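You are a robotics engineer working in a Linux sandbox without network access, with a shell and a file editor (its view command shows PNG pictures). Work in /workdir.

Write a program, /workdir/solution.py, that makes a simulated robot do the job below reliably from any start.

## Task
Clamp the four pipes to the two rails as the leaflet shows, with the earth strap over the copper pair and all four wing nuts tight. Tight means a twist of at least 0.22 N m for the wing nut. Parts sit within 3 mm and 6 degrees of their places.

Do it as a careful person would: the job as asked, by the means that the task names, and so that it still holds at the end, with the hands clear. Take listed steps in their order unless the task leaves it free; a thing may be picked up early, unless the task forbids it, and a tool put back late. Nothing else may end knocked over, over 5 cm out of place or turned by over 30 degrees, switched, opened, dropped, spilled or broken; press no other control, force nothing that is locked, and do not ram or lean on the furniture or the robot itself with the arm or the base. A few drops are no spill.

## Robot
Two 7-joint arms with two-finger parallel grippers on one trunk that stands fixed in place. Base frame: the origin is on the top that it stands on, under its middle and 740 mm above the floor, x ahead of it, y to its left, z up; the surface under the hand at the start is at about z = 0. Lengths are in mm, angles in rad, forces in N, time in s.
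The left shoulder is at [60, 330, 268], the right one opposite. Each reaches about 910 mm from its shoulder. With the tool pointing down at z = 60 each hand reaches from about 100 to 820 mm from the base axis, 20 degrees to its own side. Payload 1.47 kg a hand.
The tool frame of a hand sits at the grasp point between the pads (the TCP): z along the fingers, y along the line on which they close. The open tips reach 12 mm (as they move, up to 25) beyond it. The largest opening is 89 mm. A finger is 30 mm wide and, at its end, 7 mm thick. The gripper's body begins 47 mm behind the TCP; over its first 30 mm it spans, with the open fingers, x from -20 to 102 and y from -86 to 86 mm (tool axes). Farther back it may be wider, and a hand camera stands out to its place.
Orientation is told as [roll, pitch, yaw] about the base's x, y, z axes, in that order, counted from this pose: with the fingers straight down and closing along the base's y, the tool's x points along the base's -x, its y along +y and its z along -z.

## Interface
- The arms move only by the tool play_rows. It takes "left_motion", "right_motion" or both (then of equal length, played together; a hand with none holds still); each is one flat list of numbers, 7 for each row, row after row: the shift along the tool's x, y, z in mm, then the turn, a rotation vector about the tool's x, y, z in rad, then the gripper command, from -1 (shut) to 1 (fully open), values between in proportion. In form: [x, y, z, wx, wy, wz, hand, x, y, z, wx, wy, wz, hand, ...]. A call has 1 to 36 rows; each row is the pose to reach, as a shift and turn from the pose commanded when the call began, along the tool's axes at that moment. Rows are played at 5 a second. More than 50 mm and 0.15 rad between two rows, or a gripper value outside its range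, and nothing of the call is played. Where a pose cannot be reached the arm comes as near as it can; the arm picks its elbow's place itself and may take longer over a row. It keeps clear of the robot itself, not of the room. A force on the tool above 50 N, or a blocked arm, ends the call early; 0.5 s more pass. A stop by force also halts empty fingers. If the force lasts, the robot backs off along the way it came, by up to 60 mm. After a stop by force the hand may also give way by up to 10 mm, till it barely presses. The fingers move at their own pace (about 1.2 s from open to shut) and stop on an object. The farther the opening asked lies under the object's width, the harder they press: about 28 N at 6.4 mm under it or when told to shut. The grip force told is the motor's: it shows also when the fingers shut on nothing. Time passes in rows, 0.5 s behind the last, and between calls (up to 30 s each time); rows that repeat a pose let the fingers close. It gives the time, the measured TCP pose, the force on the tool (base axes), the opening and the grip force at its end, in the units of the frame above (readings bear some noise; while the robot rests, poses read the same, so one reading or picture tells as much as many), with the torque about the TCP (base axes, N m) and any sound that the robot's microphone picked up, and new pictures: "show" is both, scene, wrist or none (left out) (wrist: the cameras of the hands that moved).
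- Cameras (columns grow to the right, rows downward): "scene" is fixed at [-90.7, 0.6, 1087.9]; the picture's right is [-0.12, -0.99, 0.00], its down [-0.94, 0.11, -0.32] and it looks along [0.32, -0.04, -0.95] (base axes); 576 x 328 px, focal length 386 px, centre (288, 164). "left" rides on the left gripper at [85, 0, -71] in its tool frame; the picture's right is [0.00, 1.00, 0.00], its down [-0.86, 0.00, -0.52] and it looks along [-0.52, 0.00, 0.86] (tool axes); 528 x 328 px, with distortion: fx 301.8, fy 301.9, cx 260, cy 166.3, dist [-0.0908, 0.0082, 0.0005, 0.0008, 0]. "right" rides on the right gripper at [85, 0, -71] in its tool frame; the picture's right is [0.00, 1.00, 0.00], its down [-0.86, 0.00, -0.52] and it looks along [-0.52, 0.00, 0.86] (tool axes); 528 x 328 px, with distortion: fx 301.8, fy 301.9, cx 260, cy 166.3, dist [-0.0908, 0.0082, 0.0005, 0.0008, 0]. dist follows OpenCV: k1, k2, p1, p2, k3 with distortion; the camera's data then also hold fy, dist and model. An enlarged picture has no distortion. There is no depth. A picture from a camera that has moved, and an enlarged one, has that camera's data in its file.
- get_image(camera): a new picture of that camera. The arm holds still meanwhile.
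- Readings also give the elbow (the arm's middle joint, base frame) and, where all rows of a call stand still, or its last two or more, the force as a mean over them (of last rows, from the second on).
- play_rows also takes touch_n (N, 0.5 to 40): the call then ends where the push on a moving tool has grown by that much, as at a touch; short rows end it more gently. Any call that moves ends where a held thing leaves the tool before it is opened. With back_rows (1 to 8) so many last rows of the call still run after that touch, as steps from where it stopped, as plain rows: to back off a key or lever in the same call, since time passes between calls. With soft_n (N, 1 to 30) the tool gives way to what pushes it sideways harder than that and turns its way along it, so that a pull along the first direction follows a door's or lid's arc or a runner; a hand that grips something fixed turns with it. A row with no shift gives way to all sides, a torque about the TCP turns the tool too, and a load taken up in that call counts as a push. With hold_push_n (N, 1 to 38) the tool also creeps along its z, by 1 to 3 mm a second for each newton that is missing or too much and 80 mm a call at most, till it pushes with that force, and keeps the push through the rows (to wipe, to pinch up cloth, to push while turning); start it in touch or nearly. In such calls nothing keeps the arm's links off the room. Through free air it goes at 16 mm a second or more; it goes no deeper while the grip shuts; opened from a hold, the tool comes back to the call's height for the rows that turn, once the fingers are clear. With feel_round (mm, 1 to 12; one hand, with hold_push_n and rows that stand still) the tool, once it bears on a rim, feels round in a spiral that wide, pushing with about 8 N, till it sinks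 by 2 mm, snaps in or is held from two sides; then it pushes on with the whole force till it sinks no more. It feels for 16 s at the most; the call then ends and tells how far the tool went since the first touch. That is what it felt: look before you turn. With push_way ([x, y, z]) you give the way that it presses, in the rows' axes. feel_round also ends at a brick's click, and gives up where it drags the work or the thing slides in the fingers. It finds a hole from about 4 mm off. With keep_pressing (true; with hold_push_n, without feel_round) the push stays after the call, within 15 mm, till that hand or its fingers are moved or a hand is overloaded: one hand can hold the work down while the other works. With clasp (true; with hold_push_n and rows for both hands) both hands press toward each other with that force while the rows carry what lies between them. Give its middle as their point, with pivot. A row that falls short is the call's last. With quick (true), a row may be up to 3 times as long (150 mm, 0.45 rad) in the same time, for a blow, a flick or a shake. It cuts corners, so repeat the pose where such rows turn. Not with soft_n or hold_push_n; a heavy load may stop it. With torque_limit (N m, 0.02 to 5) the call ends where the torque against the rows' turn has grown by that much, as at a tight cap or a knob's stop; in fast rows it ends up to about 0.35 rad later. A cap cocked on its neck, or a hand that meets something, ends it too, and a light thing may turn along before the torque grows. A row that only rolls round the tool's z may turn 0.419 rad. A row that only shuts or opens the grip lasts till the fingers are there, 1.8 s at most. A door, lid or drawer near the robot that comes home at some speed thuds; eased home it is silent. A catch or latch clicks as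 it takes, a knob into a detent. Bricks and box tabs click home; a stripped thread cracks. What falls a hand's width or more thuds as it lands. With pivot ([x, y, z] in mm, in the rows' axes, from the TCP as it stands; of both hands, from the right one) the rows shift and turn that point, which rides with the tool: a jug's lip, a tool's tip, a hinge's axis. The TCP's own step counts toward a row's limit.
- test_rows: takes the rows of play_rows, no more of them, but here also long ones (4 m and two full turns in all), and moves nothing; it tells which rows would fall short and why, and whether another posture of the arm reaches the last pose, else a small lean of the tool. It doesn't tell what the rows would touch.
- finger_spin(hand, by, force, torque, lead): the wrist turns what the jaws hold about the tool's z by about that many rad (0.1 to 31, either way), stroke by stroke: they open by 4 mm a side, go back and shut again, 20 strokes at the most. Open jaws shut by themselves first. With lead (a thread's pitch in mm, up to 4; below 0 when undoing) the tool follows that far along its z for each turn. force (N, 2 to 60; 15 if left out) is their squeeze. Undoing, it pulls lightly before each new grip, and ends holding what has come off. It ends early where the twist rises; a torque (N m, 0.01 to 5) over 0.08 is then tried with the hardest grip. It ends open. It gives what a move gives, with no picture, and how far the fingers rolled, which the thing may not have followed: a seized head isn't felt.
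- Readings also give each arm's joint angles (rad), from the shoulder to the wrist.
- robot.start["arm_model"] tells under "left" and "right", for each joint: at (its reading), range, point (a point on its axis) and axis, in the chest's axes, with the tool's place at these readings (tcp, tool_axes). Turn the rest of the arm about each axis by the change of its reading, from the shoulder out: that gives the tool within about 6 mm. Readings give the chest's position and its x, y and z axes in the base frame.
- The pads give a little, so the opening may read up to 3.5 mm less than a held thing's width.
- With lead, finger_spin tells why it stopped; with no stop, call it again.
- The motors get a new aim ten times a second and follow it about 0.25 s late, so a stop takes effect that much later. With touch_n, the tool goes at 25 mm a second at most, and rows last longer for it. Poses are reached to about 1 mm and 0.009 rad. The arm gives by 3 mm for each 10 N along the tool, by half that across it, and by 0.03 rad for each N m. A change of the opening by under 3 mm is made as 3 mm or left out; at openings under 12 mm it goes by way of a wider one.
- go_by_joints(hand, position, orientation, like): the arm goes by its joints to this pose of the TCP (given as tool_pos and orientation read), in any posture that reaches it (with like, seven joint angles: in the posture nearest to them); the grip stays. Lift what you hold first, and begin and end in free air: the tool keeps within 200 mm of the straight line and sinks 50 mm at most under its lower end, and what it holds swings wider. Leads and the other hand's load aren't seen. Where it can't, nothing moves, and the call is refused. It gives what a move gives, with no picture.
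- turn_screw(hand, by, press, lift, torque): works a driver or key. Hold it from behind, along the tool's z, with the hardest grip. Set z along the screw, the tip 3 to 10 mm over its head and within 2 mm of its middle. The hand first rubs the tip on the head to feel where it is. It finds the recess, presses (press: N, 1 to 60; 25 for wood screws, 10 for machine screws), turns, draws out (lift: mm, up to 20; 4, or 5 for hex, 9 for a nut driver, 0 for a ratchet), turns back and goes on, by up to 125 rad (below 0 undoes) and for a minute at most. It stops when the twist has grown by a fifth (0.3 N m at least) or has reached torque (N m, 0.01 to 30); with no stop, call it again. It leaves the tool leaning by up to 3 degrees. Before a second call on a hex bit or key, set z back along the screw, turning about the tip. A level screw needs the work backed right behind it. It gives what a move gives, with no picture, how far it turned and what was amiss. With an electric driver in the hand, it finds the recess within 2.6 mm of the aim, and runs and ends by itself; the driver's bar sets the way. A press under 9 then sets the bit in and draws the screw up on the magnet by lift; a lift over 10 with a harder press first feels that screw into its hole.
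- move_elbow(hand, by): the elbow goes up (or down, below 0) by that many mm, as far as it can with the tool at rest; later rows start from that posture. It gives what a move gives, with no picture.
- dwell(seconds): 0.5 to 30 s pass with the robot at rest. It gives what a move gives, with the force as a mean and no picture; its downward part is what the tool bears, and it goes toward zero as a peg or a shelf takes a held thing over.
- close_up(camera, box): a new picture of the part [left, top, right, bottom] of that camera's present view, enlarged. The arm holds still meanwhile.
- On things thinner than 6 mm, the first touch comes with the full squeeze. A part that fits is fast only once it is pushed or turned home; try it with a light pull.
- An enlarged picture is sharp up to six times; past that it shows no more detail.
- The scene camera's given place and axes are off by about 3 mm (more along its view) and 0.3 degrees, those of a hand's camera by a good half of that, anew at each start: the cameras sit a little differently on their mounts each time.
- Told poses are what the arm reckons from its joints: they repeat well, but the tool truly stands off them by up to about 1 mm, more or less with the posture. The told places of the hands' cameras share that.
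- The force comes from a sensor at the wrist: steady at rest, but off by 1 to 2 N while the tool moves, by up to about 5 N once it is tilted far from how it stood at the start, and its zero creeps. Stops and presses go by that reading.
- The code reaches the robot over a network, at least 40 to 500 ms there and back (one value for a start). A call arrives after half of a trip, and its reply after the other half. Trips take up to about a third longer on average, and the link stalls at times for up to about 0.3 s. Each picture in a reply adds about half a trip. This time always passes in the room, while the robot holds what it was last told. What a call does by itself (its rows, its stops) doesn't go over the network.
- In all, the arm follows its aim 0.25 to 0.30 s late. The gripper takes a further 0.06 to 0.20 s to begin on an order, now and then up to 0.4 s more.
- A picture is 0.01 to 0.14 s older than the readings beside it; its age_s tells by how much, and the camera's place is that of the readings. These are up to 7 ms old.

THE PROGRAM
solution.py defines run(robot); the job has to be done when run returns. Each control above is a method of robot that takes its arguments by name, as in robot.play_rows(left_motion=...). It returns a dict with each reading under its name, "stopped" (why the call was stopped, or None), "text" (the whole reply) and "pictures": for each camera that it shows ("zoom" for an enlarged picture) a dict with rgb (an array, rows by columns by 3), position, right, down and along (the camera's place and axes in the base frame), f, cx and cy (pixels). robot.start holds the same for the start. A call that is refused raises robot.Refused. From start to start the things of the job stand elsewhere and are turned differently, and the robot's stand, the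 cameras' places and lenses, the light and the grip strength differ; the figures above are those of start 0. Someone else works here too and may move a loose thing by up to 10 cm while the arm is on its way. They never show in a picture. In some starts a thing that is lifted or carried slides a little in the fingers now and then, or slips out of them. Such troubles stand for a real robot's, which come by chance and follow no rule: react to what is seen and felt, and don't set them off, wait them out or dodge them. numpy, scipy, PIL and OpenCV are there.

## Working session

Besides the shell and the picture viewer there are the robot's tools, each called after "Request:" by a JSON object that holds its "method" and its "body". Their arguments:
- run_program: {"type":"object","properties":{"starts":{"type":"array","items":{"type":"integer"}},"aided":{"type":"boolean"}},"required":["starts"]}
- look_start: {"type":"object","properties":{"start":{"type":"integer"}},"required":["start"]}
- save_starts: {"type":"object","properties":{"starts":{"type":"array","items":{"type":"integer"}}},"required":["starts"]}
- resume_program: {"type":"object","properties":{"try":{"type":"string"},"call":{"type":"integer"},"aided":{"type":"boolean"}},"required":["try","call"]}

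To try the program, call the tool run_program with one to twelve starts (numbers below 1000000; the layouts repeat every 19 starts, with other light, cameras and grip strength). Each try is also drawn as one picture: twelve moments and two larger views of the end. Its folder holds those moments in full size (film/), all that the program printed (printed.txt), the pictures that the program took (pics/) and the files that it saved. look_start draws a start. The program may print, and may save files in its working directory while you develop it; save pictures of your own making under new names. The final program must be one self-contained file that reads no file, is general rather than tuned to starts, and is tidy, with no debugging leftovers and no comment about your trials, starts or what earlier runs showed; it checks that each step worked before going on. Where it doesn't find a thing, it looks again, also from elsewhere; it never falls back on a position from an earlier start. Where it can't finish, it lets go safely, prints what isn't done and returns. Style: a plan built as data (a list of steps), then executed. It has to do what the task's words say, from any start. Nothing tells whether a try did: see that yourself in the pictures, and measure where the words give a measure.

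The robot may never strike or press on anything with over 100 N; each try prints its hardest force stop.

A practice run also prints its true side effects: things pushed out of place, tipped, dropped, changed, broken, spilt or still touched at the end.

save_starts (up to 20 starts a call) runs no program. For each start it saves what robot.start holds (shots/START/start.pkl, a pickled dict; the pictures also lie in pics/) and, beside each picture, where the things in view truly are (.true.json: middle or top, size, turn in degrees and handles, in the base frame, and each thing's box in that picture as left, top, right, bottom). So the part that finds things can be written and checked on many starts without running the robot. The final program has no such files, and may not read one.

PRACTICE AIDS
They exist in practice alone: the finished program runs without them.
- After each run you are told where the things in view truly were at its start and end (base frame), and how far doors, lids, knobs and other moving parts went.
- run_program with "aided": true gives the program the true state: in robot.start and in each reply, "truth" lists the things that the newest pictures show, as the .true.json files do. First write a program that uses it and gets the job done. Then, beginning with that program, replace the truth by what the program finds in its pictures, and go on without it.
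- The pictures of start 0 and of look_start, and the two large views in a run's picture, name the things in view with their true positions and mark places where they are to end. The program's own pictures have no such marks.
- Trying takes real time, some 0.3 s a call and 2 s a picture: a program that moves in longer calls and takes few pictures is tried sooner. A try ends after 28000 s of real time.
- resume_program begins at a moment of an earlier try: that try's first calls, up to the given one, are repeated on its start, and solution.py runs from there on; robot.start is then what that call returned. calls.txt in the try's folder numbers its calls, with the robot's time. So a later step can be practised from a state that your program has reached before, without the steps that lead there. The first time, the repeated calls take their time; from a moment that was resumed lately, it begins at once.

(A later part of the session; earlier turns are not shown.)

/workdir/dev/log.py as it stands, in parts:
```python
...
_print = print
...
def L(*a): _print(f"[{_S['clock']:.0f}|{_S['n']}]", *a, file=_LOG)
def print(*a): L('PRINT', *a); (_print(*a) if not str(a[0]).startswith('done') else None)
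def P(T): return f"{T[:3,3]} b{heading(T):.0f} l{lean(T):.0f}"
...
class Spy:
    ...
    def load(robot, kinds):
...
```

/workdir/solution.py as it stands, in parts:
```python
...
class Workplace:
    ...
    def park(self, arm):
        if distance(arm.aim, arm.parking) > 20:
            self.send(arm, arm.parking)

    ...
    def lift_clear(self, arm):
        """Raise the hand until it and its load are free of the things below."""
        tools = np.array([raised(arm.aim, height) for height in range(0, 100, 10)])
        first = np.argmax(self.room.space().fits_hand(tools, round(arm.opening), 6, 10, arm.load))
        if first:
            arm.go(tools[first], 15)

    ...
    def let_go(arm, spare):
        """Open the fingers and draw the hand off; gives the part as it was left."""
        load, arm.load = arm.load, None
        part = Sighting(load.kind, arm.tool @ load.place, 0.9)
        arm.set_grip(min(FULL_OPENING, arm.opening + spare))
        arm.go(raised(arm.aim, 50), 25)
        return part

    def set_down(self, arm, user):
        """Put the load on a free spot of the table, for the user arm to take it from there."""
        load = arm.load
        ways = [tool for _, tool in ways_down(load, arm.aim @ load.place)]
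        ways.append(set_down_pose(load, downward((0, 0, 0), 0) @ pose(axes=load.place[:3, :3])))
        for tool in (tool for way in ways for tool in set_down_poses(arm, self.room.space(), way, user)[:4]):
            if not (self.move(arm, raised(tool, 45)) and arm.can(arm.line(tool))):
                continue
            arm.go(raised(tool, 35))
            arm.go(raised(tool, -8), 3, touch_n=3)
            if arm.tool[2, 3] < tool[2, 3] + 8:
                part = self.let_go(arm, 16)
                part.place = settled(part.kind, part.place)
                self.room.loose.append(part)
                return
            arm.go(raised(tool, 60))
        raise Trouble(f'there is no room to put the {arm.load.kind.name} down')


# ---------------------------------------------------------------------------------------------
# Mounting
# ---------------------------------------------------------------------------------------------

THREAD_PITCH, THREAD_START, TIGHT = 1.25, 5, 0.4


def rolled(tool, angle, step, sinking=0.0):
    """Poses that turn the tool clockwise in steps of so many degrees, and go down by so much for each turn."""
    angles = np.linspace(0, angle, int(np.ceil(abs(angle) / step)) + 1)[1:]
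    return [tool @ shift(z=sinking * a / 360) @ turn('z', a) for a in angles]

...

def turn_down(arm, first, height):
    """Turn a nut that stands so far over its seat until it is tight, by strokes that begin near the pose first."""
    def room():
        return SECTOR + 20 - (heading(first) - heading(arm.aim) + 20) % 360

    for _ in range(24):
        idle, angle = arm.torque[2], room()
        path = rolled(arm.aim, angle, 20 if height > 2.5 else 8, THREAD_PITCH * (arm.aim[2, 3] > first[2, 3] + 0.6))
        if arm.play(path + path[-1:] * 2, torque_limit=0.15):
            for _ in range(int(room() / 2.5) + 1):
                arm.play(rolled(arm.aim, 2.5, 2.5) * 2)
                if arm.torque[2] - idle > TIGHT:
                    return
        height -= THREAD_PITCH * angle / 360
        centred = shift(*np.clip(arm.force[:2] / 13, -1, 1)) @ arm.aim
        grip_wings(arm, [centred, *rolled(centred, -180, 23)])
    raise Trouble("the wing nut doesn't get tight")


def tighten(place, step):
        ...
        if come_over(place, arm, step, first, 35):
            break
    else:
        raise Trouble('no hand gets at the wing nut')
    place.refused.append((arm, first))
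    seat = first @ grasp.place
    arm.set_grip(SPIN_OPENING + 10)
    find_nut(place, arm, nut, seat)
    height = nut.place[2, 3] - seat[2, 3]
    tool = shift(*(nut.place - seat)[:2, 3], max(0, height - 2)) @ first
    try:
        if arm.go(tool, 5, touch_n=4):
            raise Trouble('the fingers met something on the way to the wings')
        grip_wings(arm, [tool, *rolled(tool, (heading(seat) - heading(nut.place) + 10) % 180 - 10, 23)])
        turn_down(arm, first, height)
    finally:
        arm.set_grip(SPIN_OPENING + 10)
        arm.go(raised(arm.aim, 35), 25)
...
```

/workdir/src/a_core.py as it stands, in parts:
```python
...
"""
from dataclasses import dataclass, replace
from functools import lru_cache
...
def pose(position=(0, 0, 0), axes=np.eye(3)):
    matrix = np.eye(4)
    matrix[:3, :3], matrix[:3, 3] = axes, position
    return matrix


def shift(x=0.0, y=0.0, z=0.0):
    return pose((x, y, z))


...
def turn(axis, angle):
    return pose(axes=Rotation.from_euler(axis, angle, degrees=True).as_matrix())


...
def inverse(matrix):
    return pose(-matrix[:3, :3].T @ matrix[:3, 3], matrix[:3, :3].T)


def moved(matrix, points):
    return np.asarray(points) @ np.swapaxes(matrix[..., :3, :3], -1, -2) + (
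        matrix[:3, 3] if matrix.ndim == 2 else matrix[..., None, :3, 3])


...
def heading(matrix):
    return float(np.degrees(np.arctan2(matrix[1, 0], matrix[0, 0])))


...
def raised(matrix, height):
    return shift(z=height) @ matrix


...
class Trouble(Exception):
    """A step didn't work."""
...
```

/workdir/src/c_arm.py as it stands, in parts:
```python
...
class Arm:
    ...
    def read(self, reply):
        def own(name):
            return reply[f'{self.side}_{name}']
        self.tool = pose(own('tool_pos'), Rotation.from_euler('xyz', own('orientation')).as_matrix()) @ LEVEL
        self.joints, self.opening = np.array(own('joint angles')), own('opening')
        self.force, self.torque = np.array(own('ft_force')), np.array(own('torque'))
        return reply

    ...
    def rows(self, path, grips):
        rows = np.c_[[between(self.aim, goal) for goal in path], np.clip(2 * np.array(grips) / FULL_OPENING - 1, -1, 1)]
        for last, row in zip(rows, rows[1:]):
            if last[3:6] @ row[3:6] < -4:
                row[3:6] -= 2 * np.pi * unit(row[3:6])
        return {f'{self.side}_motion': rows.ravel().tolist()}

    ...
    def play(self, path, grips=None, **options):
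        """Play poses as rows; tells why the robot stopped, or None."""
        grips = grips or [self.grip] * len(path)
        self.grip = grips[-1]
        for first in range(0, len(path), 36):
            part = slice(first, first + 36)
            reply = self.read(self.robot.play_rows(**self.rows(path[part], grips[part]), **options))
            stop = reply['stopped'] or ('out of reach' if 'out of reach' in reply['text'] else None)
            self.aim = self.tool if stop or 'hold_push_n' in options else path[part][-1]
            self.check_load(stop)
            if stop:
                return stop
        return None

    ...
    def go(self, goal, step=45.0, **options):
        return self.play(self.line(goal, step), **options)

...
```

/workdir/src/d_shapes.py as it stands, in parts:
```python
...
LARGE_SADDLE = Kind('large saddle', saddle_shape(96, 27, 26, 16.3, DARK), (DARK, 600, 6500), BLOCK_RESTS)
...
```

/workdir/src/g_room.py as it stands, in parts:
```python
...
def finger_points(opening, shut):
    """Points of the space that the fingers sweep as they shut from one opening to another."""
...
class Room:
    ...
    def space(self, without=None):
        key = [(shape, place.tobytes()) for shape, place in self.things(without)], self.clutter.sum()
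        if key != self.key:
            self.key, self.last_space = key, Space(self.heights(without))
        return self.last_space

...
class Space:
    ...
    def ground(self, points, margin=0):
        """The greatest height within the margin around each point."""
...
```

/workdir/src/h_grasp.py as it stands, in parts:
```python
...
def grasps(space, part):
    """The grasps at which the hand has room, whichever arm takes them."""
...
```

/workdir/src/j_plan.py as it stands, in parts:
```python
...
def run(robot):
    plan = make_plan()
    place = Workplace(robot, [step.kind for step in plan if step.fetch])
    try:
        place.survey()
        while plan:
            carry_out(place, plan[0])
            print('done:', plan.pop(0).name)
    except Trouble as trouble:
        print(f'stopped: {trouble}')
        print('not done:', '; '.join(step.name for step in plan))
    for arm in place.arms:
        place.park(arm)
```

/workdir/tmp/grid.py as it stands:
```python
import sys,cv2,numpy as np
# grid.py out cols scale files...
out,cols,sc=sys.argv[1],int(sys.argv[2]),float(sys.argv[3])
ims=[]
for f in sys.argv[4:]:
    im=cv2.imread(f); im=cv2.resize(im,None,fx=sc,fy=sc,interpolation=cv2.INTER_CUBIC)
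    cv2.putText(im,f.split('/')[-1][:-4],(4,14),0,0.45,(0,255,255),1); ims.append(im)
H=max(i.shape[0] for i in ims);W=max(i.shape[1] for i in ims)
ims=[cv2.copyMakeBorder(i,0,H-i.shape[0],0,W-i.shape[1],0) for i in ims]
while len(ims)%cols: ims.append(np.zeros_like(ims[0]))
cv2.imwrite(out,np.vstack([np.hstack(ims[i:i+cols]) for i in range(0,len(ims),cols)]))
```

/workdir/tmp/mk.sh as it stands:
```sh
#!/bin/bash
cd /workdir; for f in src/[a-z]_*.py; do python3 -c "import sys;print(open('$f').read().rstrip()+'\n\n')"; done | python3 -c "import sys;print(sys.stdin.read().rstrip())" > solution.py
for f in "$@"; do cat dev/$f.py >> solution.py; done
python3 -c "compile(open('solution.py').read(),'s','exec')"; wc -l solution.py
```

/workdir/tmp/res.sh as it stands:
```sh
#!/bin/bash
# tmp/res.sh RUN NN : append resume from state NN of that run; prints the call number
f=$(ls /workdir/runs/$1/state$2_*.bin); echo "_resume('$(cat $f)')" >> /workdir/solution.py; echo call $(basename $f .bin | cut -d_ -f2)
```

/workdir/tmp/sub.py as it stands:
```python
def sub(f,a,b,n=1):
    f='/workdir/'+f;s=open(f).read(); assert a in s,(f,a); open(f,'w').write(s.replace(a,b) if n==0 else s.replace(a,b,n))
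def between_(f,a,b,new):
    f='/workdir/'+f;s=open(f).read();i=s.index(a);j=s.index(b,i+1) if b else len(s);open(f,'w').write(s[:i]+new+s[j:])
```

```bash
cd /workdir && n=$(grep -n "done: wing nut on the near small top$" runs/032_start2/log.txt | cut -d: -f1); tail -n +$((n-5)) runs/032_start2/log.txt | grep -v " go_b" | cut -c1-150 | sed 's/     play//' | awk 'NR<16 || NR>26' | head -42; tail -n 22 runs/032_start2/log.txt | cut -c1-150 | sed 's/     play//'
```

```text
[323|291]   lowered over 7.9 (from 16.9) [0.3 0.7]
[327|292] r {'hold_push_n': 4} [274.9 252.2 111.7] F [0.6 1.  4.1] Tz 0.04 w 4.0 q7 1.089 
[329|293] r {'touch_n': 6} [275.  252.2 111.7] F [0.7 1.7 0.1] Tz 0.01 w 4.0 q7 1.089 ['st 9 (right hand): touch']
[330|294] r  [275.7 250.9 111.7] F [ 0.4  0.5 -0.2] Tz 0.0 w 24.0 q7 1.087 
[331|295] r  [275.4 250.7 161.7] F [ 0.7  0.8 -0.5] Tz 0.01 w 24.0 q7 1.105 
[331|295] PRINT done: wing nut on the near small top
[336|299] r  [274.4 251.8 142.4] F [ 0.4  0.6 -0.3] Tz 0.0 w 60.0 q7 -0.859 
[336|300]   nut [-0.   0.8  7.6  0.  -0.  59.8] 0.34 true [-0.6 -0.4 -0.6] y0.0 t0
[338|301] r {'touch_n': 4} [274.4 251.4 112.5] F [0.3 0.9 0. ] Tz 0.0 w 60.0 q7 -0.855 
[342|302] r  [274.3 252.1 113.1] F [ 0.6  2.6 -0.3] Tz -0.01 w 4.0 q7 1.08 
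[344|303] r {'torque_limit': 0.15} [274.7 252.5 112.8] F [ 1.7  5.4 -0.1] Tz 0.03 w 4.0 q7 2.525 
[349|304] r  [274.7 251.8 112.9] F [ 1.3  0.9 -0.7] Tz 0.01 w 4.0 q7 -0.38 
[352|305] r {'torque_limit': 0.15} [274.5 252.6 112.4] F [ 1.7  3.7 -0.2] Tz 0.04 w 4.0 q7 2.525 
[357|306] r  [274.6 252.7 112.6] F [ 0.5  1.1 -0.1] Tz 0.03 w 4.0 q7 -0.368 
[360|307] r {'torque_limit': 0.15} [274.7 251.8 112. ] F [ 2.7 -0.3 -0.5] Tz 0.04 w 4.0 q7 2.532 
[406|319] r {'torque_limit': 0.15} [275.  252.1 108.1] F [ 0.7  2.  -0.3] Tz 0.0 w 4.0 q7 2.545 
[411|320] r  [275.1 252.1 107.8] F [-0.6  0.4 -0.1] Tz 0.0 w 4.0 q7 -0.36 
[417|321] r {'torque_limit': 0.15} [274.7 252.4 107.1] F [ 0.7  1.5 -0.2] Tz 0.0 w 4.0 q7 2.541 
[421|322] r  [274.9 252.8 108.4] F [ 0.3  0.5 -0.2] Tz 0.01 w 4.0 q7 -0.367 
[427|323] r {'torque_limit': 0.15} [274.9 251.6 107.6] F [-1.3 -2.8  1.2] Tz 0.04 w 4.0 q7 2.529 
[432|324] r  [274.6 252.2 108.4] F [-0.4  0.4  0.2] Tz 0.0 w 4.0 q7 -0.353 
[437|325] r {'torque_limit': 0.15} [274.5 252.1 107.5] F [0.3 0.2 0.2] Tz -0.02 w 4.0 q7 2.541 
[442|326] r  [274.5 252.1 107.8] F [ 0.   0.9 -0.2] Tz 0.01 w 4.0 q7 -0.358 
[449|327] r {'torque_limit': 0.15} [274.5 252.1 107.1] F [ 0.2  1.  -0.3] Tz -0.01 w 4.0 q7 2.545 
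[453|328] r  [274.7 252.5 109. ] F [-1.1  0.5 -0.3] Tz 0.02 w 4.0 q7 -0.361 
[459|329] r {'torque_limit': 0.15} [274.7 252.  108.4] F [ 0.1  1.  -0.4] Tz -0.11 w 4.0 q7 2.414 ['st 24 (right hand): the torque grew by th
[461|330] r  [274.7 252.  108.4] F [ 0.  -0.2  2.1] Tz 0.12 w 4.0 q7 2.445 
[462|331] r  [274.7 252.  108.4] F [ 0.2 -0.3  2.2] Tz 0.17 w 4.0 q7 2.484 
[463|332] r  [274.7 252.  108.4] F [ 0.  -0.5  2.4] Tz 0.22 w 4.0 q7 2.522 
[464|333] r  [274.7 252.  108.3] F [-0.3 -0.6  2.3] Tz 0.2 w 4.0 q7 2.562 
[469|334] r  [274.7 251.6 107.3] F [ 0.2  0.9 -0.4] Tz 0.08 w 4.0 q7 -0.323 
[470|335] r {'torque_limit': 0.15} [274.7 251.7 107.3] F [ 0.1  0.7 -0.4] Tz -0.18 w 4.0 q7 -0.279 ['st 2 (right hand): the torque grew by th
[470|336] r  [274.7 251.7 107.3] F [ 0.6  0.7 -0.2] Tz 0.24 w 4.0 q7 -0.251 
[472|337] r  [274.6 251.7 107.3] F [ 1.1  0.8 -0.2] Tz 0.25 w 4.0 q7 -0.208 
[472|338] r  [274.6 251.7 107.3] F [ 0.9  1.2 -0.3] Tz 0.28 w 4.3 q7 -0.166 
[474|339] r  [274.6 251.7 107.3] F [0.7 0.6 0.1] Tz 0.31 w 4.3 q7 -0.126 
[474|340] r  [274.5 251.7 107.3] F [ 0.8  0.8 -0.3] Tz 0.35 w 4.3 q7 -0.089 
[476|341] r  [274.5 251.7 107.3] F [ 0.5  0.6 -0.1] Tz 0.4 w 4.3 q7 -0.051 
[476|342] r  [274.5 251.7 107.3] F [0.3 0.  0.1] Tz 0.38 w 4.3 q7 -0.009 
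[477|343] r  [274.4 251.8 107.3] F [ 0.8  0.7 -0.2] Tz 0.43 w 4.3 q7 0.031 
[478|344] r  [274.4 251.8 107.3] F [0.4 0.2 0.3] Tz 0.46 w 4.3 q7 0.075 
[479|345] r  [274.4 251.8 107.3] F [0.6 0.5 0.1] Tz 0.5 w 4.3 q7 0.113 
[631|435] l  [405.7 252.6 107.6] F [-1.5  1.1  0.7] Tz 0.0 w 4.0 q7 1.267 
[634|436] l {'torque_limit': 0.15} [405.  251.9 107.2] F [ 0.6 -2.8  0.3] Tz 0.04 w 4.0 q7 -1.798 
[638|437] l  [405.1 252.2 108.2] F [-0.5  0.2  0.5] Tz -0.01 w 4.0 q7 1.264 
[644|438] l {'torque_limit': 0.15} [405.3 252.4 107.6] F [0.7 0.2 0.1] Tz 0.01 w 4.0 q7 -1.791 
[649|439] l  [405.2 252.3 107.4] F [ 0.6 -0.4  0.2] Tz 0.01 w 4.0 q7 1.269 
[655|440] l {'torque_limit': 0.15} [405.2 252.4 106.8] F [ 2.  -0.6  0.5] Tz 0.0 w 4.0 q7 -1.785 
[661|441] l  [405.3 252.5 108.4] F [ 1.1 -0.5  0.4] Tz 0.02 w 4.0 q7 1.269 
[665|442] l {'torque_limit': 0.15} [405.3 252.1 108.1] F [ 0.1 -0.3  0.6] Tz -0.12 w 4.0 q7 -0.689 ['st 16 (left hand): the torque grew by th
[666|443] l  [405.3 252.1 108.1] F [ 0.8 -0.8  0.3] Tz 0.19 w 4.0 q7 -0.719 
[666|444] l  [405.3 252.1 108.1] F [-0.1 -0.1  0.9] Tz 0.22 w 4.0 q7 -0.764 
[668|445] l  [405.3 252.1 108.1] F [ 0.4 -0.6  0.5] Tz 0.22 w 4.0 q7 -0.806 
[668|446] l  [405.3 252.1 108. ] F [ 0.4 -0.2  0.7] Tz 0.29 w 4.0 q7 -0.852 
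[670|447] l  [405.3 252.1 108. ] F [0.4 0.2 0.4] Tz 0.32 w 4.0 q7 -0.887 
[670|448] l  [405.3 252.1 108. ] F [ 0.3 -0.9  0.6] Tz 0.38 w 4.3 q7 -0.932 
[672|449] l  [405.3 252.1 108. ] F [ 0.3 -0.3  0.5] Tz 0.36 w 4.3 q7 -0.974 
[672|450] l  [405.3 252.1 108. ] F [0.1 0.  0.9] Tz 0.44 w 4.3 q7 -1.016 
[674|451] l  [405.3 252.1 107.9] F [ 0.5 -0.2  0.2] Tz -0.01 w 60.0 q7 -1.023 
[675|452] l  [405.2 251.8 142.8] F [ 0.2 -0.2  0.1] Tz 0.0 w 60.0 q7 -1.012 
[675|453]   nut [-0.   0.5 -0.8 -0.  -0.   1.6] 0.41 true [130.1   0.9   0.1] y63.0 t0
[675|453] PRINT done: wing nut on the far small top tight
[678|454]     go_b l  [128.8 700.2 380.9] F [ 0.7 -0.4  0.2] Tz 0.0 w 60.0 q7 0.012 
[678|454] END cpu 12.381750197
```

View /workdir/runs/032_start2/film.png

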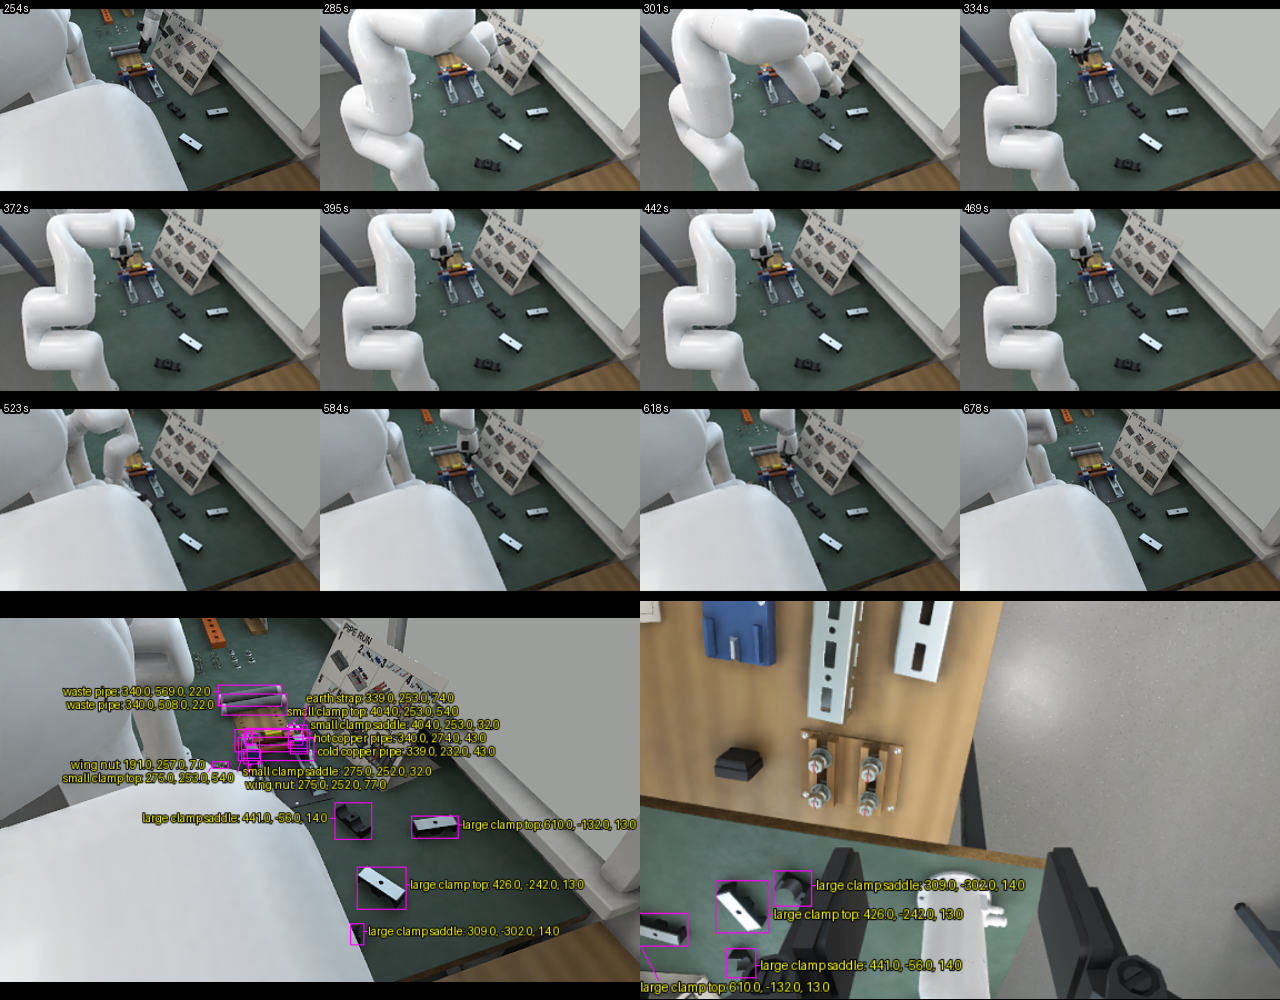

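```bash
cd /workdir && python3 - <<'EOF'
exec(open('/workdir/tmp/sub.py').read())
sub('src/i_job.py',"1.25, 5, 0.4","1.25, 5, 0.36")
sub('src/i_job.py',"def turn_down(arm, first, height):","def turn_down(arm, first, height, idle):")
sub('src/i_job.py',"idle, angle = arm.torque[2], room()","angle = room()")
sub('src/i_job.py',"    height = nut.place[2, 3] - seat[2, 3]\n","    height, idle = nut.place[2, 3] - seat[2, 3], arm.torque[2]\n")
sub('src/i_job.py',"turn_down(arm, first, height)\n","turn_down(arm, first, height, idle)\n")
sub('src/i_job.py',"""        raise Trouble(f'there is no room to put the {arm.load.kind.name} down')
""","""        raise Trouble(f'there is no room to put the {arm.load.kind.name} down')

    def withdraw(self, arm):
        \"\"\"Put down what the hand still holds, and take it clear of the work.\"\"\"
        with suppress(Trouble):
            if arm.load:
                self.lift_clear(arm)
                self.set_down(arm, arm)
        with suppress(Trouble):
            if arm.load:
                arm.go(raised(arm.aim, -arm.aim[2, 3]), 5, touch_n=3)
                self.let_go(arm, 16)
            self.park(arm)
""")
sub('src/a_core.py',"from dataclasses","from contextlib import suppress\nfrom dataclasses")
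sub('src/j_plan.py',"        place.park(arm)","        place.withdraw(arm)")
sub('src/c_arm.py',"""            reply = self.read(self.robot.play_rows(**self.rows(path[part], grips[part]), **options))
""","""            try:
                reply = self.read(self.robot.play_rows(**self.rows(path[part], grips[part]), **options))
            except self.robot.Refused as refusal:
                raise Trouble(f'the robot refused a move: {refusal}') from refusal
""")
sub('dev/log.py',"def print(*a): L('PRINT', *a); (_print(*a) if not str(a[0]).startswith('done') else None)","def print(*a): L('PRINT', *a); (_print(str(a[0])[:90]) if str(a[0]).startswith('stopped') else None)")
EOF
cat > tmp/rep.py <<'EOF'
import sys,glob,re,collections
for d in sorted(glob.glob(f'/workdir/runs/{sys.argv[1]}_*')):
    try: t=open(d+'/log.txt').read().split('\n')
    except: print(d,'no log');continue
    done=sum('PRINT done' in l for l in t)
    print('==',d.split('/')[-1],'done',done,t[-2][:40],'picks',sum('PICK' in l for l in t),'noway',sum('NO WAY' in l for l in t),'search',sum('SEARCH' in l for l in t),'feel',sum('feel_round' in l for l in t))
    c=collections.OrderedDict()
    for l in t:
        if 'PRINT' in l and 'PRINT done' not in l and 'PRINT not done' not in l:
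            k,m=l.split(' PRINT ',1); c.setdefault(m[:120],[]).append(k)
    for m,k in c.items(): print('  ',k[0],m,f'x{len(k)}' if len(k)>1 else '')
EOF
cat > tmp/lg.sh <<'EOF'
#!/bin/bash
# lg.sh RUN from to [width]
awk -F'[|\\]]' -v a=$2 -v b=$3 '$2>=a && $2<=b' /workdir/runs/$1/log.txt | sed 's/     play//; s/ hand would fall short//; s/(1 is at the shoulder)//; s/another posture of the arm reaches the last pose/ALT/; s/no clear posture reaches the last pose from here/NOALT/; s/ (\(right\|left\) hand)//' | cut -c1-${4:-170}
EOF
chmod +x tmp/lg.sh; df -h /workdir | tail -1; du -sh runs; tmp/mk.sh log
```

```text
/dev/vda        252G  2.5G   79G   4% /
1.2G	runs
2055 solution.py
```

Request:
{"method": "run_program", "body": {"starts": [13,14,15,16,17,18], "aided": true}}

```text
start 13: the program ran to its end; ended at 396 s after 346 calls; force stops 0; side effects: none; picture: runs/033_start13/film.png
truly, at the start (base frame, mm): small clamp saddle middle [54.0, 153.0, 11.0], turned 65.0 degrees; small clamp top middle [142.0, -212.0, 11.0], turned 126.0 degrees; hot copper pipe middle [340.0, 403.0, 17.0], turned -90.0 degrees; small clamp saddle middle [181.0, 208.0, 11.0], turned -59.0 degrees; small clamp top middle [400.0, -53.0, 11.0], turned 59.0 degrees; cold copper pipe middle [340.0, 453.0, 17.0], turned -90.0 degrees; large clamp saddle middle [239.0, 40.0, 14.0], turned 137.0 degrees; large clamp top middle [472.0, -258.0, 13.0], turned 116.0 degrees; waste pipe middle [340.0, 508.0, 22.0], turned -90.0 degrees; large clamp saddle middle [69.0, -106.0, 14.0], turned 92.0 degrees; large clamp top middle [359.0, -183.0, 13.0], turned -52.0 degrees; waste pipe middle [340.0, 569.0, 22.0], turned -90.0 degrees; earth strap middle [168.0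, 447.0, 10.0], turned -112.0 degrees; wing nut middle [464.0, 316.0, 7.0], turned -40.0 degrees; wing nut middle [297.0, -71.0, 7.0], turned 72.0 degrees; wing nut middle [459.0, 33.0, 7.0], turned 141.0 degrees
truly, at the end (base frame, mm): small clamp saddle middle [404.0, 252.0, 32.0], turned -90.0 degrees; small clamp top middle [142.0, -212.0, 11.0], turned 126.0 degrees; hot copper pipe middle [340.0, 403.0, 17.0], turned -90.0 degrees; small clamp saddle middle [274.0, 253.0, 32.0], turned -90.0 degrees; small clamp top middle [400.0, -53.0, 11.0], turned 59.0 degrees; cold copper pipe middle [340.0, 453.0, 17.0], turned -90.0 degrees; large clamp saddle middle [242.0, 41.0, 14.0], turned 137.0 degrees; large clamp top middle [472.0, -258.0, 13.0], turned 116.0 degrees; waste pipe middle [340.0, 508.0, 22.0], turned -90.0 degrees; large clamp saddle middle [274.0, 134.0, 35.0], turned 90.0 degrees; large clamp top middle [359.0, -183.0, 13.0], turned -52.0 degrees; waste pipe middle [340.0, 569.0, 22.0], turned -90.0 degrees; wing nut middle [176.0, 301.0, 7.0], turned -62.0 degrees; wing nut middle [464.0, 316.0, 7.0], turned -40.0 degrees; wing nut middle [297.0, -71.0, 7.0], turned 72.0 degrees; wing nut middle [459.0, 33.0, 7.0], turned 141.0 degrees
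stopped: gave up after 16 attempts
end 396.1 346

start 14: the program ran to its end; ended at 642 s after 404 calls; force stops 0; side effects: none; picture: runs/033_start14/film.png
truly, at the start (base frame, mm): small clamp saddle middle [204.0, -448.0, 11.0], turned 99.0 degrees; small clamp top middle [46.0, -604.0, 11.0], turned 65.0 degrees; hot copper pipe middle [340.0, 3.0, 17.0], turned -90.0 degrees; small clamp saddle middle [377.0, -429.0, 11.0], turned -3.0 degrees; small clamp top middle [477.0, -558.0, 11.0], turned 96.0 degrees; cold copper pipe middle [340.0, 53.0, 17.0], turned -90.0 degrees; large clamp saddle middle [186.0, -558.0, 14.0], turned -50.0 degrees; large clamp top middle [368.0, -510.0, 13.0], turned -53.0 degrees; waste pipe middle [340.0, 108.0, 22.0], turned -90.0 degrees; large clamp saddle middle [250.0, -690.0, 14.0], turned -144.0 degrees; large clamp top middle [424.0, -658.0, 13.0], turned -39.0 degrees; waste pipe middle [340.0, 169.0, 22.0], turned -90.0 degrees; wing nut middle [110.0, -179.0, 7.0], turned -23.0 degrees; wing nut middle [200.0, -38.0, 7.0], turned -27.0 degrees; wing nut middle [454.0, -160.0, 7.0], turned -31.0 degrees; wing nut middle [470.0, -383.0, 7.0], turned 149.0 degrees
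truly, at the end (base frame, mm): small clamp saddle middle [405.0, -148.0, 32.0], turned -90.0 degrees; small clamp top middle [404.0, -148.0, 54.0], turned -90.0 degrees; hot copper pipe middle [340.0, -127.0, 43.0], turned -90.0 degrees; small clamp top middle [274.0, -148.0, 54.0], turned -90.0 degrees; cold copper pipe middle [340.0, -169.0, 43.0], turned -90.0 degrees; large clamp saddle middle [405.0, -266.0, 35.0], turned 90.0 degrees; large clamp top middle [275.0, -266.0, 61.0], turned 90.0 degrees; waste pipe middle [340.0, -240.0, 48.0], turned -90.0 degrees; large clamp saddle middle [275.0, -266.0, 35.0], turned 90.0 degrees; large clamp top middle [404.0, -266.0, 61.0], turned 90.0 degrees; waste pipe middle [340.0, -292.0, 48.0], turned -90.0 degrees; earth strap middle [19.0, -128.0, 10.0], turned -58.0 degrees; wing nut middle [109.0, -179.0, 7.0], turned -23.0 degrees; wing nut middle [454.0, -160.0, 7.0], turned -31.0 degrees; wing nut middle [470.0, -383.0, 7.0], turned 149.0 degrees
stopped: gave up after 16 attempts
end 641.8 404

start 15: the program ran to its end; ended at 2236 s after 2117 calls; force stops 0; side effects: none; picture: runs/033_start15/film.png
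truly, at the start (base frame, mm): small clamp saddle middle [172.0, -565.0, 11.0], turned -75.0 degrees; small clamp top middle [575.0, -762.0, 11.0], turned -63.0 degrees; hot copper pipe middle [340.0, -197.0, 17.0], turned -90.0 degrees; small clamp saddle middle [293.0, -674.0, 11.0], turned 134.0 degrees; small clamp top middle [456.0, -611.0, 11.0], turned -94.0 degrees; cold copper pipe middle [340.0, -147.0, 17.0], turned -90.0 degrees; large clamp saddle middle [53.0, -579.0, 14.0], turned 72.0 degrees; large clamp top middle [112.0, -740.0, 13.0], turned 100.0 degrees; waste pipe middle [340.0, -92.0, 22.0], turned -90.0 degrees; large clamp saddle middle [203.0, -727.0, 14.0], turned -104.0 degrees; large clamp top middle [393.0, -755.0, 13.0], turned 123.0 degrees; waste pipe middle [340.0, -31.0, 22.0], turned -90.0 degrees; wing nut middle [150.0, -381.0, 7.0], turned 9.0 degrees; wing nut middle [204.0, -295.0, 7.0], turned -124.0 degrees; wing nut middle [233.0, -389.0, 7.0], turned 22.0 degrees; wing nut middle [193.0, -450.0, 7.0], turned -154.0 degrees
truly, at the end (base frame, mm): small clamp saddle middle [406.0, -348.0, 32.0], turned -90.0 degrees; small clamp top middle [405.0, -348.0, 53.0], turned -90.0 degrees; hot copper pipe middle [340.0, -327.0, 43.0], turned -90.0 degrees; small clamp saddle middle [275.0, -349.0, 32.0], turned 90.0 degrees; small clamp top middle [276.0, -349.0, 53.0], turned -90.0 degrees; cold copper pipe middle [340.0, -369.0, 43.0], turned -90.0 degrees; large clamp saddle middle [405.0, -466.0, 35.0], turned 90.0 degrees; large clamp top middle [404.0, -466.0, 61.0], turned 90.0 degrees; waste pipe middle [341.0, -440.0, 48.0], turned -90.0 degrees; large clamp saddle middle [276.0, -465.0, 35.0], turned -90.0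 degrees; large clamp top middle [276.0, -465.0, 61.0], turned 90.0 degrees; waste pipe middle [340.0, -492.0, 48.0], turned -90.0 degrees; earth strap middle [341.0, -348.0, 74.0], turned 0.0 degrees; wing nut middle [156.0, -379.0, 7.0], turned -16.0 degrees; wing nut middle [405.0, -348.0, 77.0], turned 161.0 degrees; wing nut middle [233.0, -389.0, 7.0], turned 22.0 degrees
stopped: gave up after 16 attempts
end 2235.7 2117

start 16: the program ran to its end; ended at 1485 s after 898 calls; force stops 0; side effects: none; picture: runs/033_start16/film.png
truly, at the start (base frame, mm): small clamp saddle middle [183.0, -528.0, 11.0], turned -35.0 degrees; small clamp top middle [528.0, -652.0, 11.0], turned -107.0 degrees; hot copper pipe middle [340.0, -97.0, 17.0], turned -90.0 degrees; small clamp saddle middle [351.0, -621.0, 11.0], turned -119.0 degrees; small clamp top middle [342.0, -523.0, 11.0], turned 72.0 degrees; cold copper pipe middle [340.0, -47.0, 17.0], turned -90.0 degrees; large clamp saddle middle [65.0, -689.0, 14.0], turned 171.0 degrees; large clamp top middle [321.0, -733.0, 13.0], turned -143.0 degrees; waste pipe middle [340.0, 8.0, 22.0], turned -90.0 degrees; large clamp saddle middle [53.0, -540.0, 14.0], turned -118.0 degrees; large clamp top middle [466.0, -543.0, 13.0], turned -81.0 degrees; waste pipe middle [340.0, 69.0, 22.0], turned -90.0 degrees; wing nut middle [105.0, -444.0, 7.0], turned 9.0 degrees; wing nut middle [480.0, -283.0, 7.0], turned -156.0 degrees; wing nut middle [483.0, -377.0, 7.0], turned -50.0 degrees; lock bolt middle [212.0, -1014.0, 32.0], turned -90.0 degrees
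truly, at the end (base frame, mm): small clamp saddle middle [405.0, -248.0, 32.0], turned 90.0 degrees; small clamp top middle [404.0, -249.0, 54.0], turned 90.0 degrees; hot copper pipe middle [339.0, -228.0, 43.0], turned -90.0 degrees; cold copper pipe middle [340.0, -270.0, 43.0], turned -90.0 degrees; large clamp saddle middle [405.0, -366.0, 35.0], turned 90.0 degrees; large clamp top middle [275.0, -367.0, 61.0], turned -90.0 degrees; waste pipe middle [341.0, -341.0, 48.0], turned -90.0 degrees; large clamp saddle middle [276.0, -367.0, 35.0], turned -90.0 degrees; large clamp top middle [405.0, -367.0, 61.0], turned -90.0 degrees; waste pipe middle [340.0, -393.0, 48.0], turned -90.0 degrees; earth strap middle [339.0, -248.0, 74.0], turned -179.0 degrees; wing nut middle [405.0, -248.0, 77.0], turned 85.0 degrees; wing nut middle [405.0, -366.0, 84.0], turned 20.0 degrees; wing nut middle [275.0, -366.0, 84.0], turned 152.0 degrees
end 1484.7 898

start 17: the program ran to its end; ended at 3303 s after 3007 calls; force stops 0; side effects: none; picture: runs/033_start17/film.png
truly, at the start (base frame, mm): small clamp saddle middle [453.0, -598.0, 11.0], turned 4.0 degrees; small clamp top middle [465.0, -743.0, 11.0], turned -166.0 degrees; hot copper pipe middle [340.0, -197.0, 17.0], turned -90.0 degrees; small clamp saddle middle [226.0, -641.0, 11.0], turned -19.0 degrees; small clamp top middle [311.0, -684.0, 11.0], turned -106.0 degrees; cold copper pipe middle [340.0, -147.0, 17.0], turned -90.0 degrees; large clamp saddle middle [57.0, -519.0, 14.0], turned -43.0 degrees; large clamp top middle [158.0, -835.0, 13.0], turned -68.0 degrees; waste pipe middle [340.0, -92.0, 22.0], turned -90.0 degrees; large clamp saddle middle [329.0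, -795.0, 14.0], turned 110.0 degrees; large clamp top middle [426.0, -888.0, 13.0], turned -26.0 degrees; waste pipe middle [340.0, -31.0, 22.0], turned -90.0 degrees; earth strap middle [175.0, -62.0, 10.0], turned -74.0 degrees; wing nut middle [229.0, -515.0, 7.0], turned 55.0 degrees; wing nut middle [79.0, -739.0, 7.0], turned -66.0 degrees
truly, at the end (base frame, mm): small clamp saddle middle [274.0, -349.0, 32.0], turned -90.0 degrees; small clamp top middle [404.0, -349.0, 54.0], turned 90.0 degrees; hot copper pipe middle [340.0, -328.0, 43.0], turned -90.0 degrees; small clamp saddle middle [405.0, -349.0, 32.0], turned -90.0 degrees; small clamp top middle [274.0, -349.0, 53.0], turned -90.0 degrees; cold copper pipe middle [339.0, -370.0, 43.0], turned -90.0 degrees; large clamp saddle middle [405.0, -467.0, 35.0], turned 90.0 degrees; large clamp top middle [275.0, -467.0, 61.0], turned -90.0 degrees; waste pipe middle [339.0, -441.0, 48.0], turned -90.0 degrees; large clamp saddle middle [275.0, -467.0, 35.0], turned 90.0 degrees; large clamp top middle [405.0, -467.0, 61.0], turned -90.0 degrees; waste pipe middle [340.0, -493.0, 48.0], turned -90.0 degrees; earth strap middle [339.0, -349.0, 74.0], turned -180.0 degrees; wing nut middle [234.0, -519.0, 7.0], turned -179.0 degrees; wing nut middle [275.0, -348.0, 77.0], turned 111.0 degrees; wing nut middle [405.0, -348.0, 77.0], turned -112.0 degrees
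stopped: gave up after 16 attempts
end 3303.3 3007

start 18: the program ran to its end; ended at 1745 s after 965 calls; force stops 0; side effects: none; picture: runs/033_start18/film.png
truly, at the start (base frame, mm): small clamp saddle middle [80.0, -181.0, 11.0], turned -139.0 degrees; small clamp top middle [367.0, -466.0, 11.0], turned 119.0 degrees; hot copper pipe middle [340.0, 3.0, 17.0], turned -90.0 degrees; small clamp saddle middle [212.0, -173.0, 11.0], turned 66.0 degrees; small clamp top middle [484.0, -654.0, 11.0], turned -87.0 degrees; cold copper pipe middle [340.0, 53.0, 17.0], turned -90.0 degrees; large clamp saddle middle [274.0, -531.0, 14.0], turned 104.0 degrees; large clamp top middle [522.0, -549.0, 13.0], turned 97.0 degrees; waste pipe middle [340.0, 108.0, 22.0], turned -90.0 degrees; large clamp saddle middle [226.0, -406.0, 14.0], turned -45.0 degrees; large clamp top middle [366.0, -603.0, 13.0], turned 153.0 degrees; waste pipe middle [340.0, 169.0, 22.0], turned -90.0 degrees; earth strap middle [74.0, 149.0, 10.0], turned 106.0 degrees; wing nut middle [194.0, -90.0, 7.0], turned -22.0 degrees; wing nut middle [267.0, -44.0, 7.0], turned 169.0 degrees; wing nut middle [36.0, -464.0, 7.0], turned 143.0 degrees
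truly, at the end (base frame, mm): small clamp top middle [405.0, -148.0, 54.0], turned -90.0 degrees; hot copper pipe middle [340.0, -127.0, 43.0], turned -90.0 degrees; small clamp saddle middle [405.0, -148.0, 32.0], turned -90.0 degrees; small clamp top middle [276.0, -148.0, 53.0], turned 90.0 degrees; cold copper pipe middle [340.0, -169.0, 43.0], turned -90.0 degrees; large clamp saddle middle [275.0, -266.0, 35.0], turned -90.0 degrees; large clamp top middle [404.0, -266.0, 61.0], turned -90.0 degrees; waste pipe middle [340.0, -240.0, 48.0], turned -90.0 degrees; large clamp saddle middle [405.0, -267.0, 35.0], turned 90.0 degrees; waste pipe middle [339.0, -292.0, 48.0], turned -90.0 degrees; earth strap middle [341.0, -149.0, 74.0], turned -180.0 degrees; wing nut middle [405.0, -266.0, 84.0], turned 37.0 degrees; wing nut middle [405.0, -148.0, 77.0], turned -80.0 degrees; lock bolt middle [212.0, -914.0, 32.0], turned -90.0 degrees; lock bolt middle [212.0, -966.0, 32.0], turned -90.0 degrees
end 1744.4 965
```

```bash
cd /workdir; python3 tmp/rep.py 033
```

```text
== 033_start13 done 3 [396|346] END cpu 32.33130253 picks 19 noway 4 search 0 feel 1
   [251|210] large saddle on the far rail: the fingers shut on 34 mm instead of 30 mm 
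   [271|226] large saddle on the far rail: the fingers met something on the way to the large saddle x15
   [390|343] stopped: gave up after 16 attempts 
== 033_start14 done 12 [642|404] END cpu 45.084124573 picks 13 noway 171 search 0 feel 3
   [614|399] earth strap over the copper pair: the right hand doesn't get to the seat x3
   [614|399] earth strap over the copper pair: there is no room to put the earth strap down x13
   [614|399] stopped: gave up after 16 attempts 
== 033_start15 done 17 [2236|2117] END cpu 228.35907433 picks 23 noway 53 search 22 feel 8
   [294|258] small top on the near rail: the small top slipped out of the fingers 
   [478|417] wing nut on the near small top: the wing nut slipped out of the fingers x2
   [524|476] wing nut on the near small top: the fingers shut on 16 mm instead of 21 mm 
   [814|639] wing nut on the far small top: the wing nut slipped out of the fingers 
   [1094|820] wing nut on the near large top: no hand gets at the wing nut x2
   [1126|832] wing nut on the near large top: no wing nut is to be had x3
   [1160|847] wing nut on the near large top: the wing nut isn't where it was seen x11
   [2232|2116] stopped: gave up after 16 attempts 
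== 033_start16 done 21 [1485|898] END cpu 49.425772267 picks 25 noway 1 search 1 feel 3
   [165|115] small saddle on the far rail: the fingers shut on 0 mm instead of 30 mm 
   [167|118] small saddle on the far rail: the small saddle isn't where it was seen 
== 033_start17 done 19 [3303|3007] END cpu 281.586292443 picks 24 noway 79 search 19 feel 5
   [192|150] large saddle on the far rail: the fingers shut on 0 mm instead of 30 mm 
   [194|153] large saddle on the far rail: the large saddle isn't where it was seen x2
   [252|191] large saddle on the far rail: the large saddle doesn't sit right 
   [1305|842] wing nut on the far large top: the wing nut slipped out of the fingers 
   [1334|860] wing nut on the far large top: no wing nut is to be had x14
   [2459|2058] wing nut on the far large top: the wing nut isn't where it was seen 
   [3298|3005] stopped: gave up after 16 attempts 
== 033_start18 done 21 [1744|965] END cpu 60.247109239 picks 27 noway 1 search 1 feel 1
   [877|559] wing nut on the far small top: the fingers shut on 19 mm instead of 39 mm 
   [879|562] wing nut on the far small top: the wing nut isn't where it was seen 
   [910|578] wing nut on the far small top: the fingers shut on 14 mm instead of 39 mm 
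   [925|589] wing nut on the far small top: the fingers shut on 10 mm instead of 32 mm 
```

```bash
cd /workdir
tmp/lg.sh 033_start13 190 232; python3 tmp/grid.py tmp/g.png 3 0.8 $(ls runs/033_start13/v02[012]*_insp.jpg | head -3)
```

```text
[230|190] l {'hold_push_n': 6, 'feel_round': 4} [274.8 135.4  57.1] F [ 0.2 -0.1  0.5] Tz 0.01 w 30.0 q7 -0.857 ['the left tool went since the first touch: [-1.8, 2.9, -6
[230|190]   seated -0.7 [ 0.2 -0.1  0.5]
[233|195]   confirm [ 0.4  0.8 -1.2  0.1 -0.1  0.3] 0.93 true [ 1.7  0.4 -1. ] y90.0 t0
[233|195] PRINT done: large saddle on the near rail
[240|200] inspect large saddle [239.5  41.3  12.3] moved [ 3.   2.4 -1.2] q0.72 up1.00 true [ 0.5  1.3 -1.7] y137.0 t0
[242|203] inspect large saddle [238.8  41.5  12.5] moved [-0.7  0.3  0.2] q0.69 up1.00 true [-0.2  1.5 -1.5] y137.0 t0
[242|204] PICK large saddle left w 30.0 [239.2  33.8  39.6] b-36 l28 cost 10.0 direct
[247|207] l {'touch_n': 4} [239.1  34.8  39.6] F [ 0.  -0.6  0.3] Tz 0.0 w 45.6 q7 0.583 
[251|210] PRINT large saddle on the far rail: the fingers shut on 34 mm instead of 30 mm
[252|213] inspect large saddle [242.3  42.9  12.5] moved [ 3.6  1.4 -0.1] q0.68 up1.00 true [ 0.3  1.9 -1.5] y137.0 t0
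[258|216]    test right: row 1 (row 1: the arm would meet the robot's body; short by 528.0 mm and 1.641 rad; ALT)
[265|221] inspect large saddle [242.2  40.6  13.3] moved [-0.1 -2.4  0.8] q0.79 up1.00 true [ 0.2 -0.4 -0.7] y137.0 t0
[265|222] PICK large saddle right w 30.0 [247.9  31.5  37.8] b133 l22 cost 7.8 direct
[270|225] r {'touch_n': 4} [244.6  33.1  47.2] F [-0.7 -0.8  1.9] Tz 0.01 w 45.9 q7 -0.543 ['st 7: touch']
[271|226] PRINT large saddle on the far rail: the fingers met something on the way to the large saddle
[278|230]    test left: row 1 (row 1: the arm would meet the robot's body; short by 410.0 mm and 1.187 rad; ALT)
```

View /workdir/tmp/g.png

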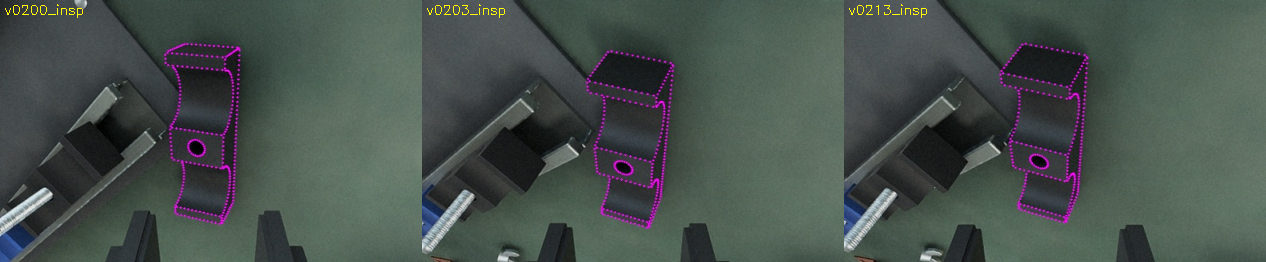

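```bash
cd /workdir && cat > tmp/st.py <<'EOF'
"""offline: load a saved state.  place,plan=state('033_start13',3)"""
import glob,pickle,io,zlib,base64,sys
import __main__ as M
src=''.join(open(f).read()+'\n\n' for f in sorted(glob.glob('/workdir/src/[a-z]_*.py')))
exec(compile(src,'sol','exec'),M.__dict__)
G=M.__dict__
G['np'].set_printoptions(precision=1,suppress=True,linewidth=200)
def named():
    d = {k: v for k, v in G.items() if isinstance(v, (G['Kind'], G['Shape']))}
    d.update({k+'.shape': v.shape for k, v in d.items() if isinstance(v, G['Kind'])})
    d.update({f'{k.name}.g{i}': g for k, gs in G['GRIPS'].items() for i, g in enumerate(gs)})
    return d
def state(run,n):
    names={**G,**named(),'robot':None}
    class Un(pickle.Unpickler):
        def persistent_load(s,k): return names[k]
    f=glob.glob(f'/workdir/runs/{run}/state{n:02d}_*.bin')[0]
    return Un(io.BytesIO(zlib.decompress(base64.b64decode(open(f).read())))).load()[0],G['make_plan']()
def P(T): return f"{T[:3,3]} b{G['heading'](T):.0f} l{G['lean'](T):.0f}"
def pics(run): return pickle.load(open(f'/workdir/runs/{run}/pics.pkl','rb'))
EOF
cat > tmp/a.py <<'EOF'
from st import *
place,plan=state('033_start13',3)
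part=[p for p in place.room.loose if p.kind is LARGE_SADDLE and p.quality>.5]
print([(p.middle,p.quality) for p in part]);part=part[0]
part.place=shift(242.2,40.6,0)@turn('z',137)
sp=place.room.space(without=part)
for g in sorted(grasps(sp,part),key=lambda g:g.cost)[:8]: print(P(g.tool),round(g.cost,1),g.grip.width)
g=min(grasps(sp,part),key=lambda g:np.linalg.norm(g.tool[:3,3]-[247.9,31.5,37.8])+abs(heading(g.tool)-133))
print(P(g.tool),g.tool[:3,:3].round(2).tolist())
T=pose((244.6,33.1,47.2),g.tool[:3,:3])
pts=moved(T,finger_points(46,46)); loc=moved(inverse(part.place),pts)
ins=(np.abs(loc[:,0])<48)&(np.abs(loc[:,1])<16.5); print('over part',loc[ins][:,2].min() if ins.any() else None, np.abs(loc[loc[:,2]<28][:,1]).min())
h=pts[:,2]-sp.ground(pts,2); print(h.min(),pts[h.argmin()])
EOF
cd tmp && python3 a.py
```

```text
[(array([236.5,  38.8,  13.5]), np.float64(0.7992612807772553))]
[247.8  35.4  44.7] b-43 l30 6.0 30.0
[247.8  35.4  44.7] b137 l30 6.0 30.0
[245.3  37.7  45.6] b137 l45 6.7 30.0
[245.3  37.7  45.6] b-43 l45 6.7 30.0
[249.7  33.6  43.3] b-43 l20 7.5 30.0
[249.7  33.6  43.3] b137 l20 7.5 30.0
[246.1  33.5  39.2] b-49 l31 7.8 30.0
[246.1  33.5  39.2] b131 l31 7.8 30.0
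[247.9  31.6  37.8] b133 l22 [[-0.65, 0.67, 0.36], [0.68, 0.72, -0.11], [-0.34, 0.17, -0.93]]
over part None 21.80413416123747
1.0938400784129563 [258.4  57.6  24.6]
```

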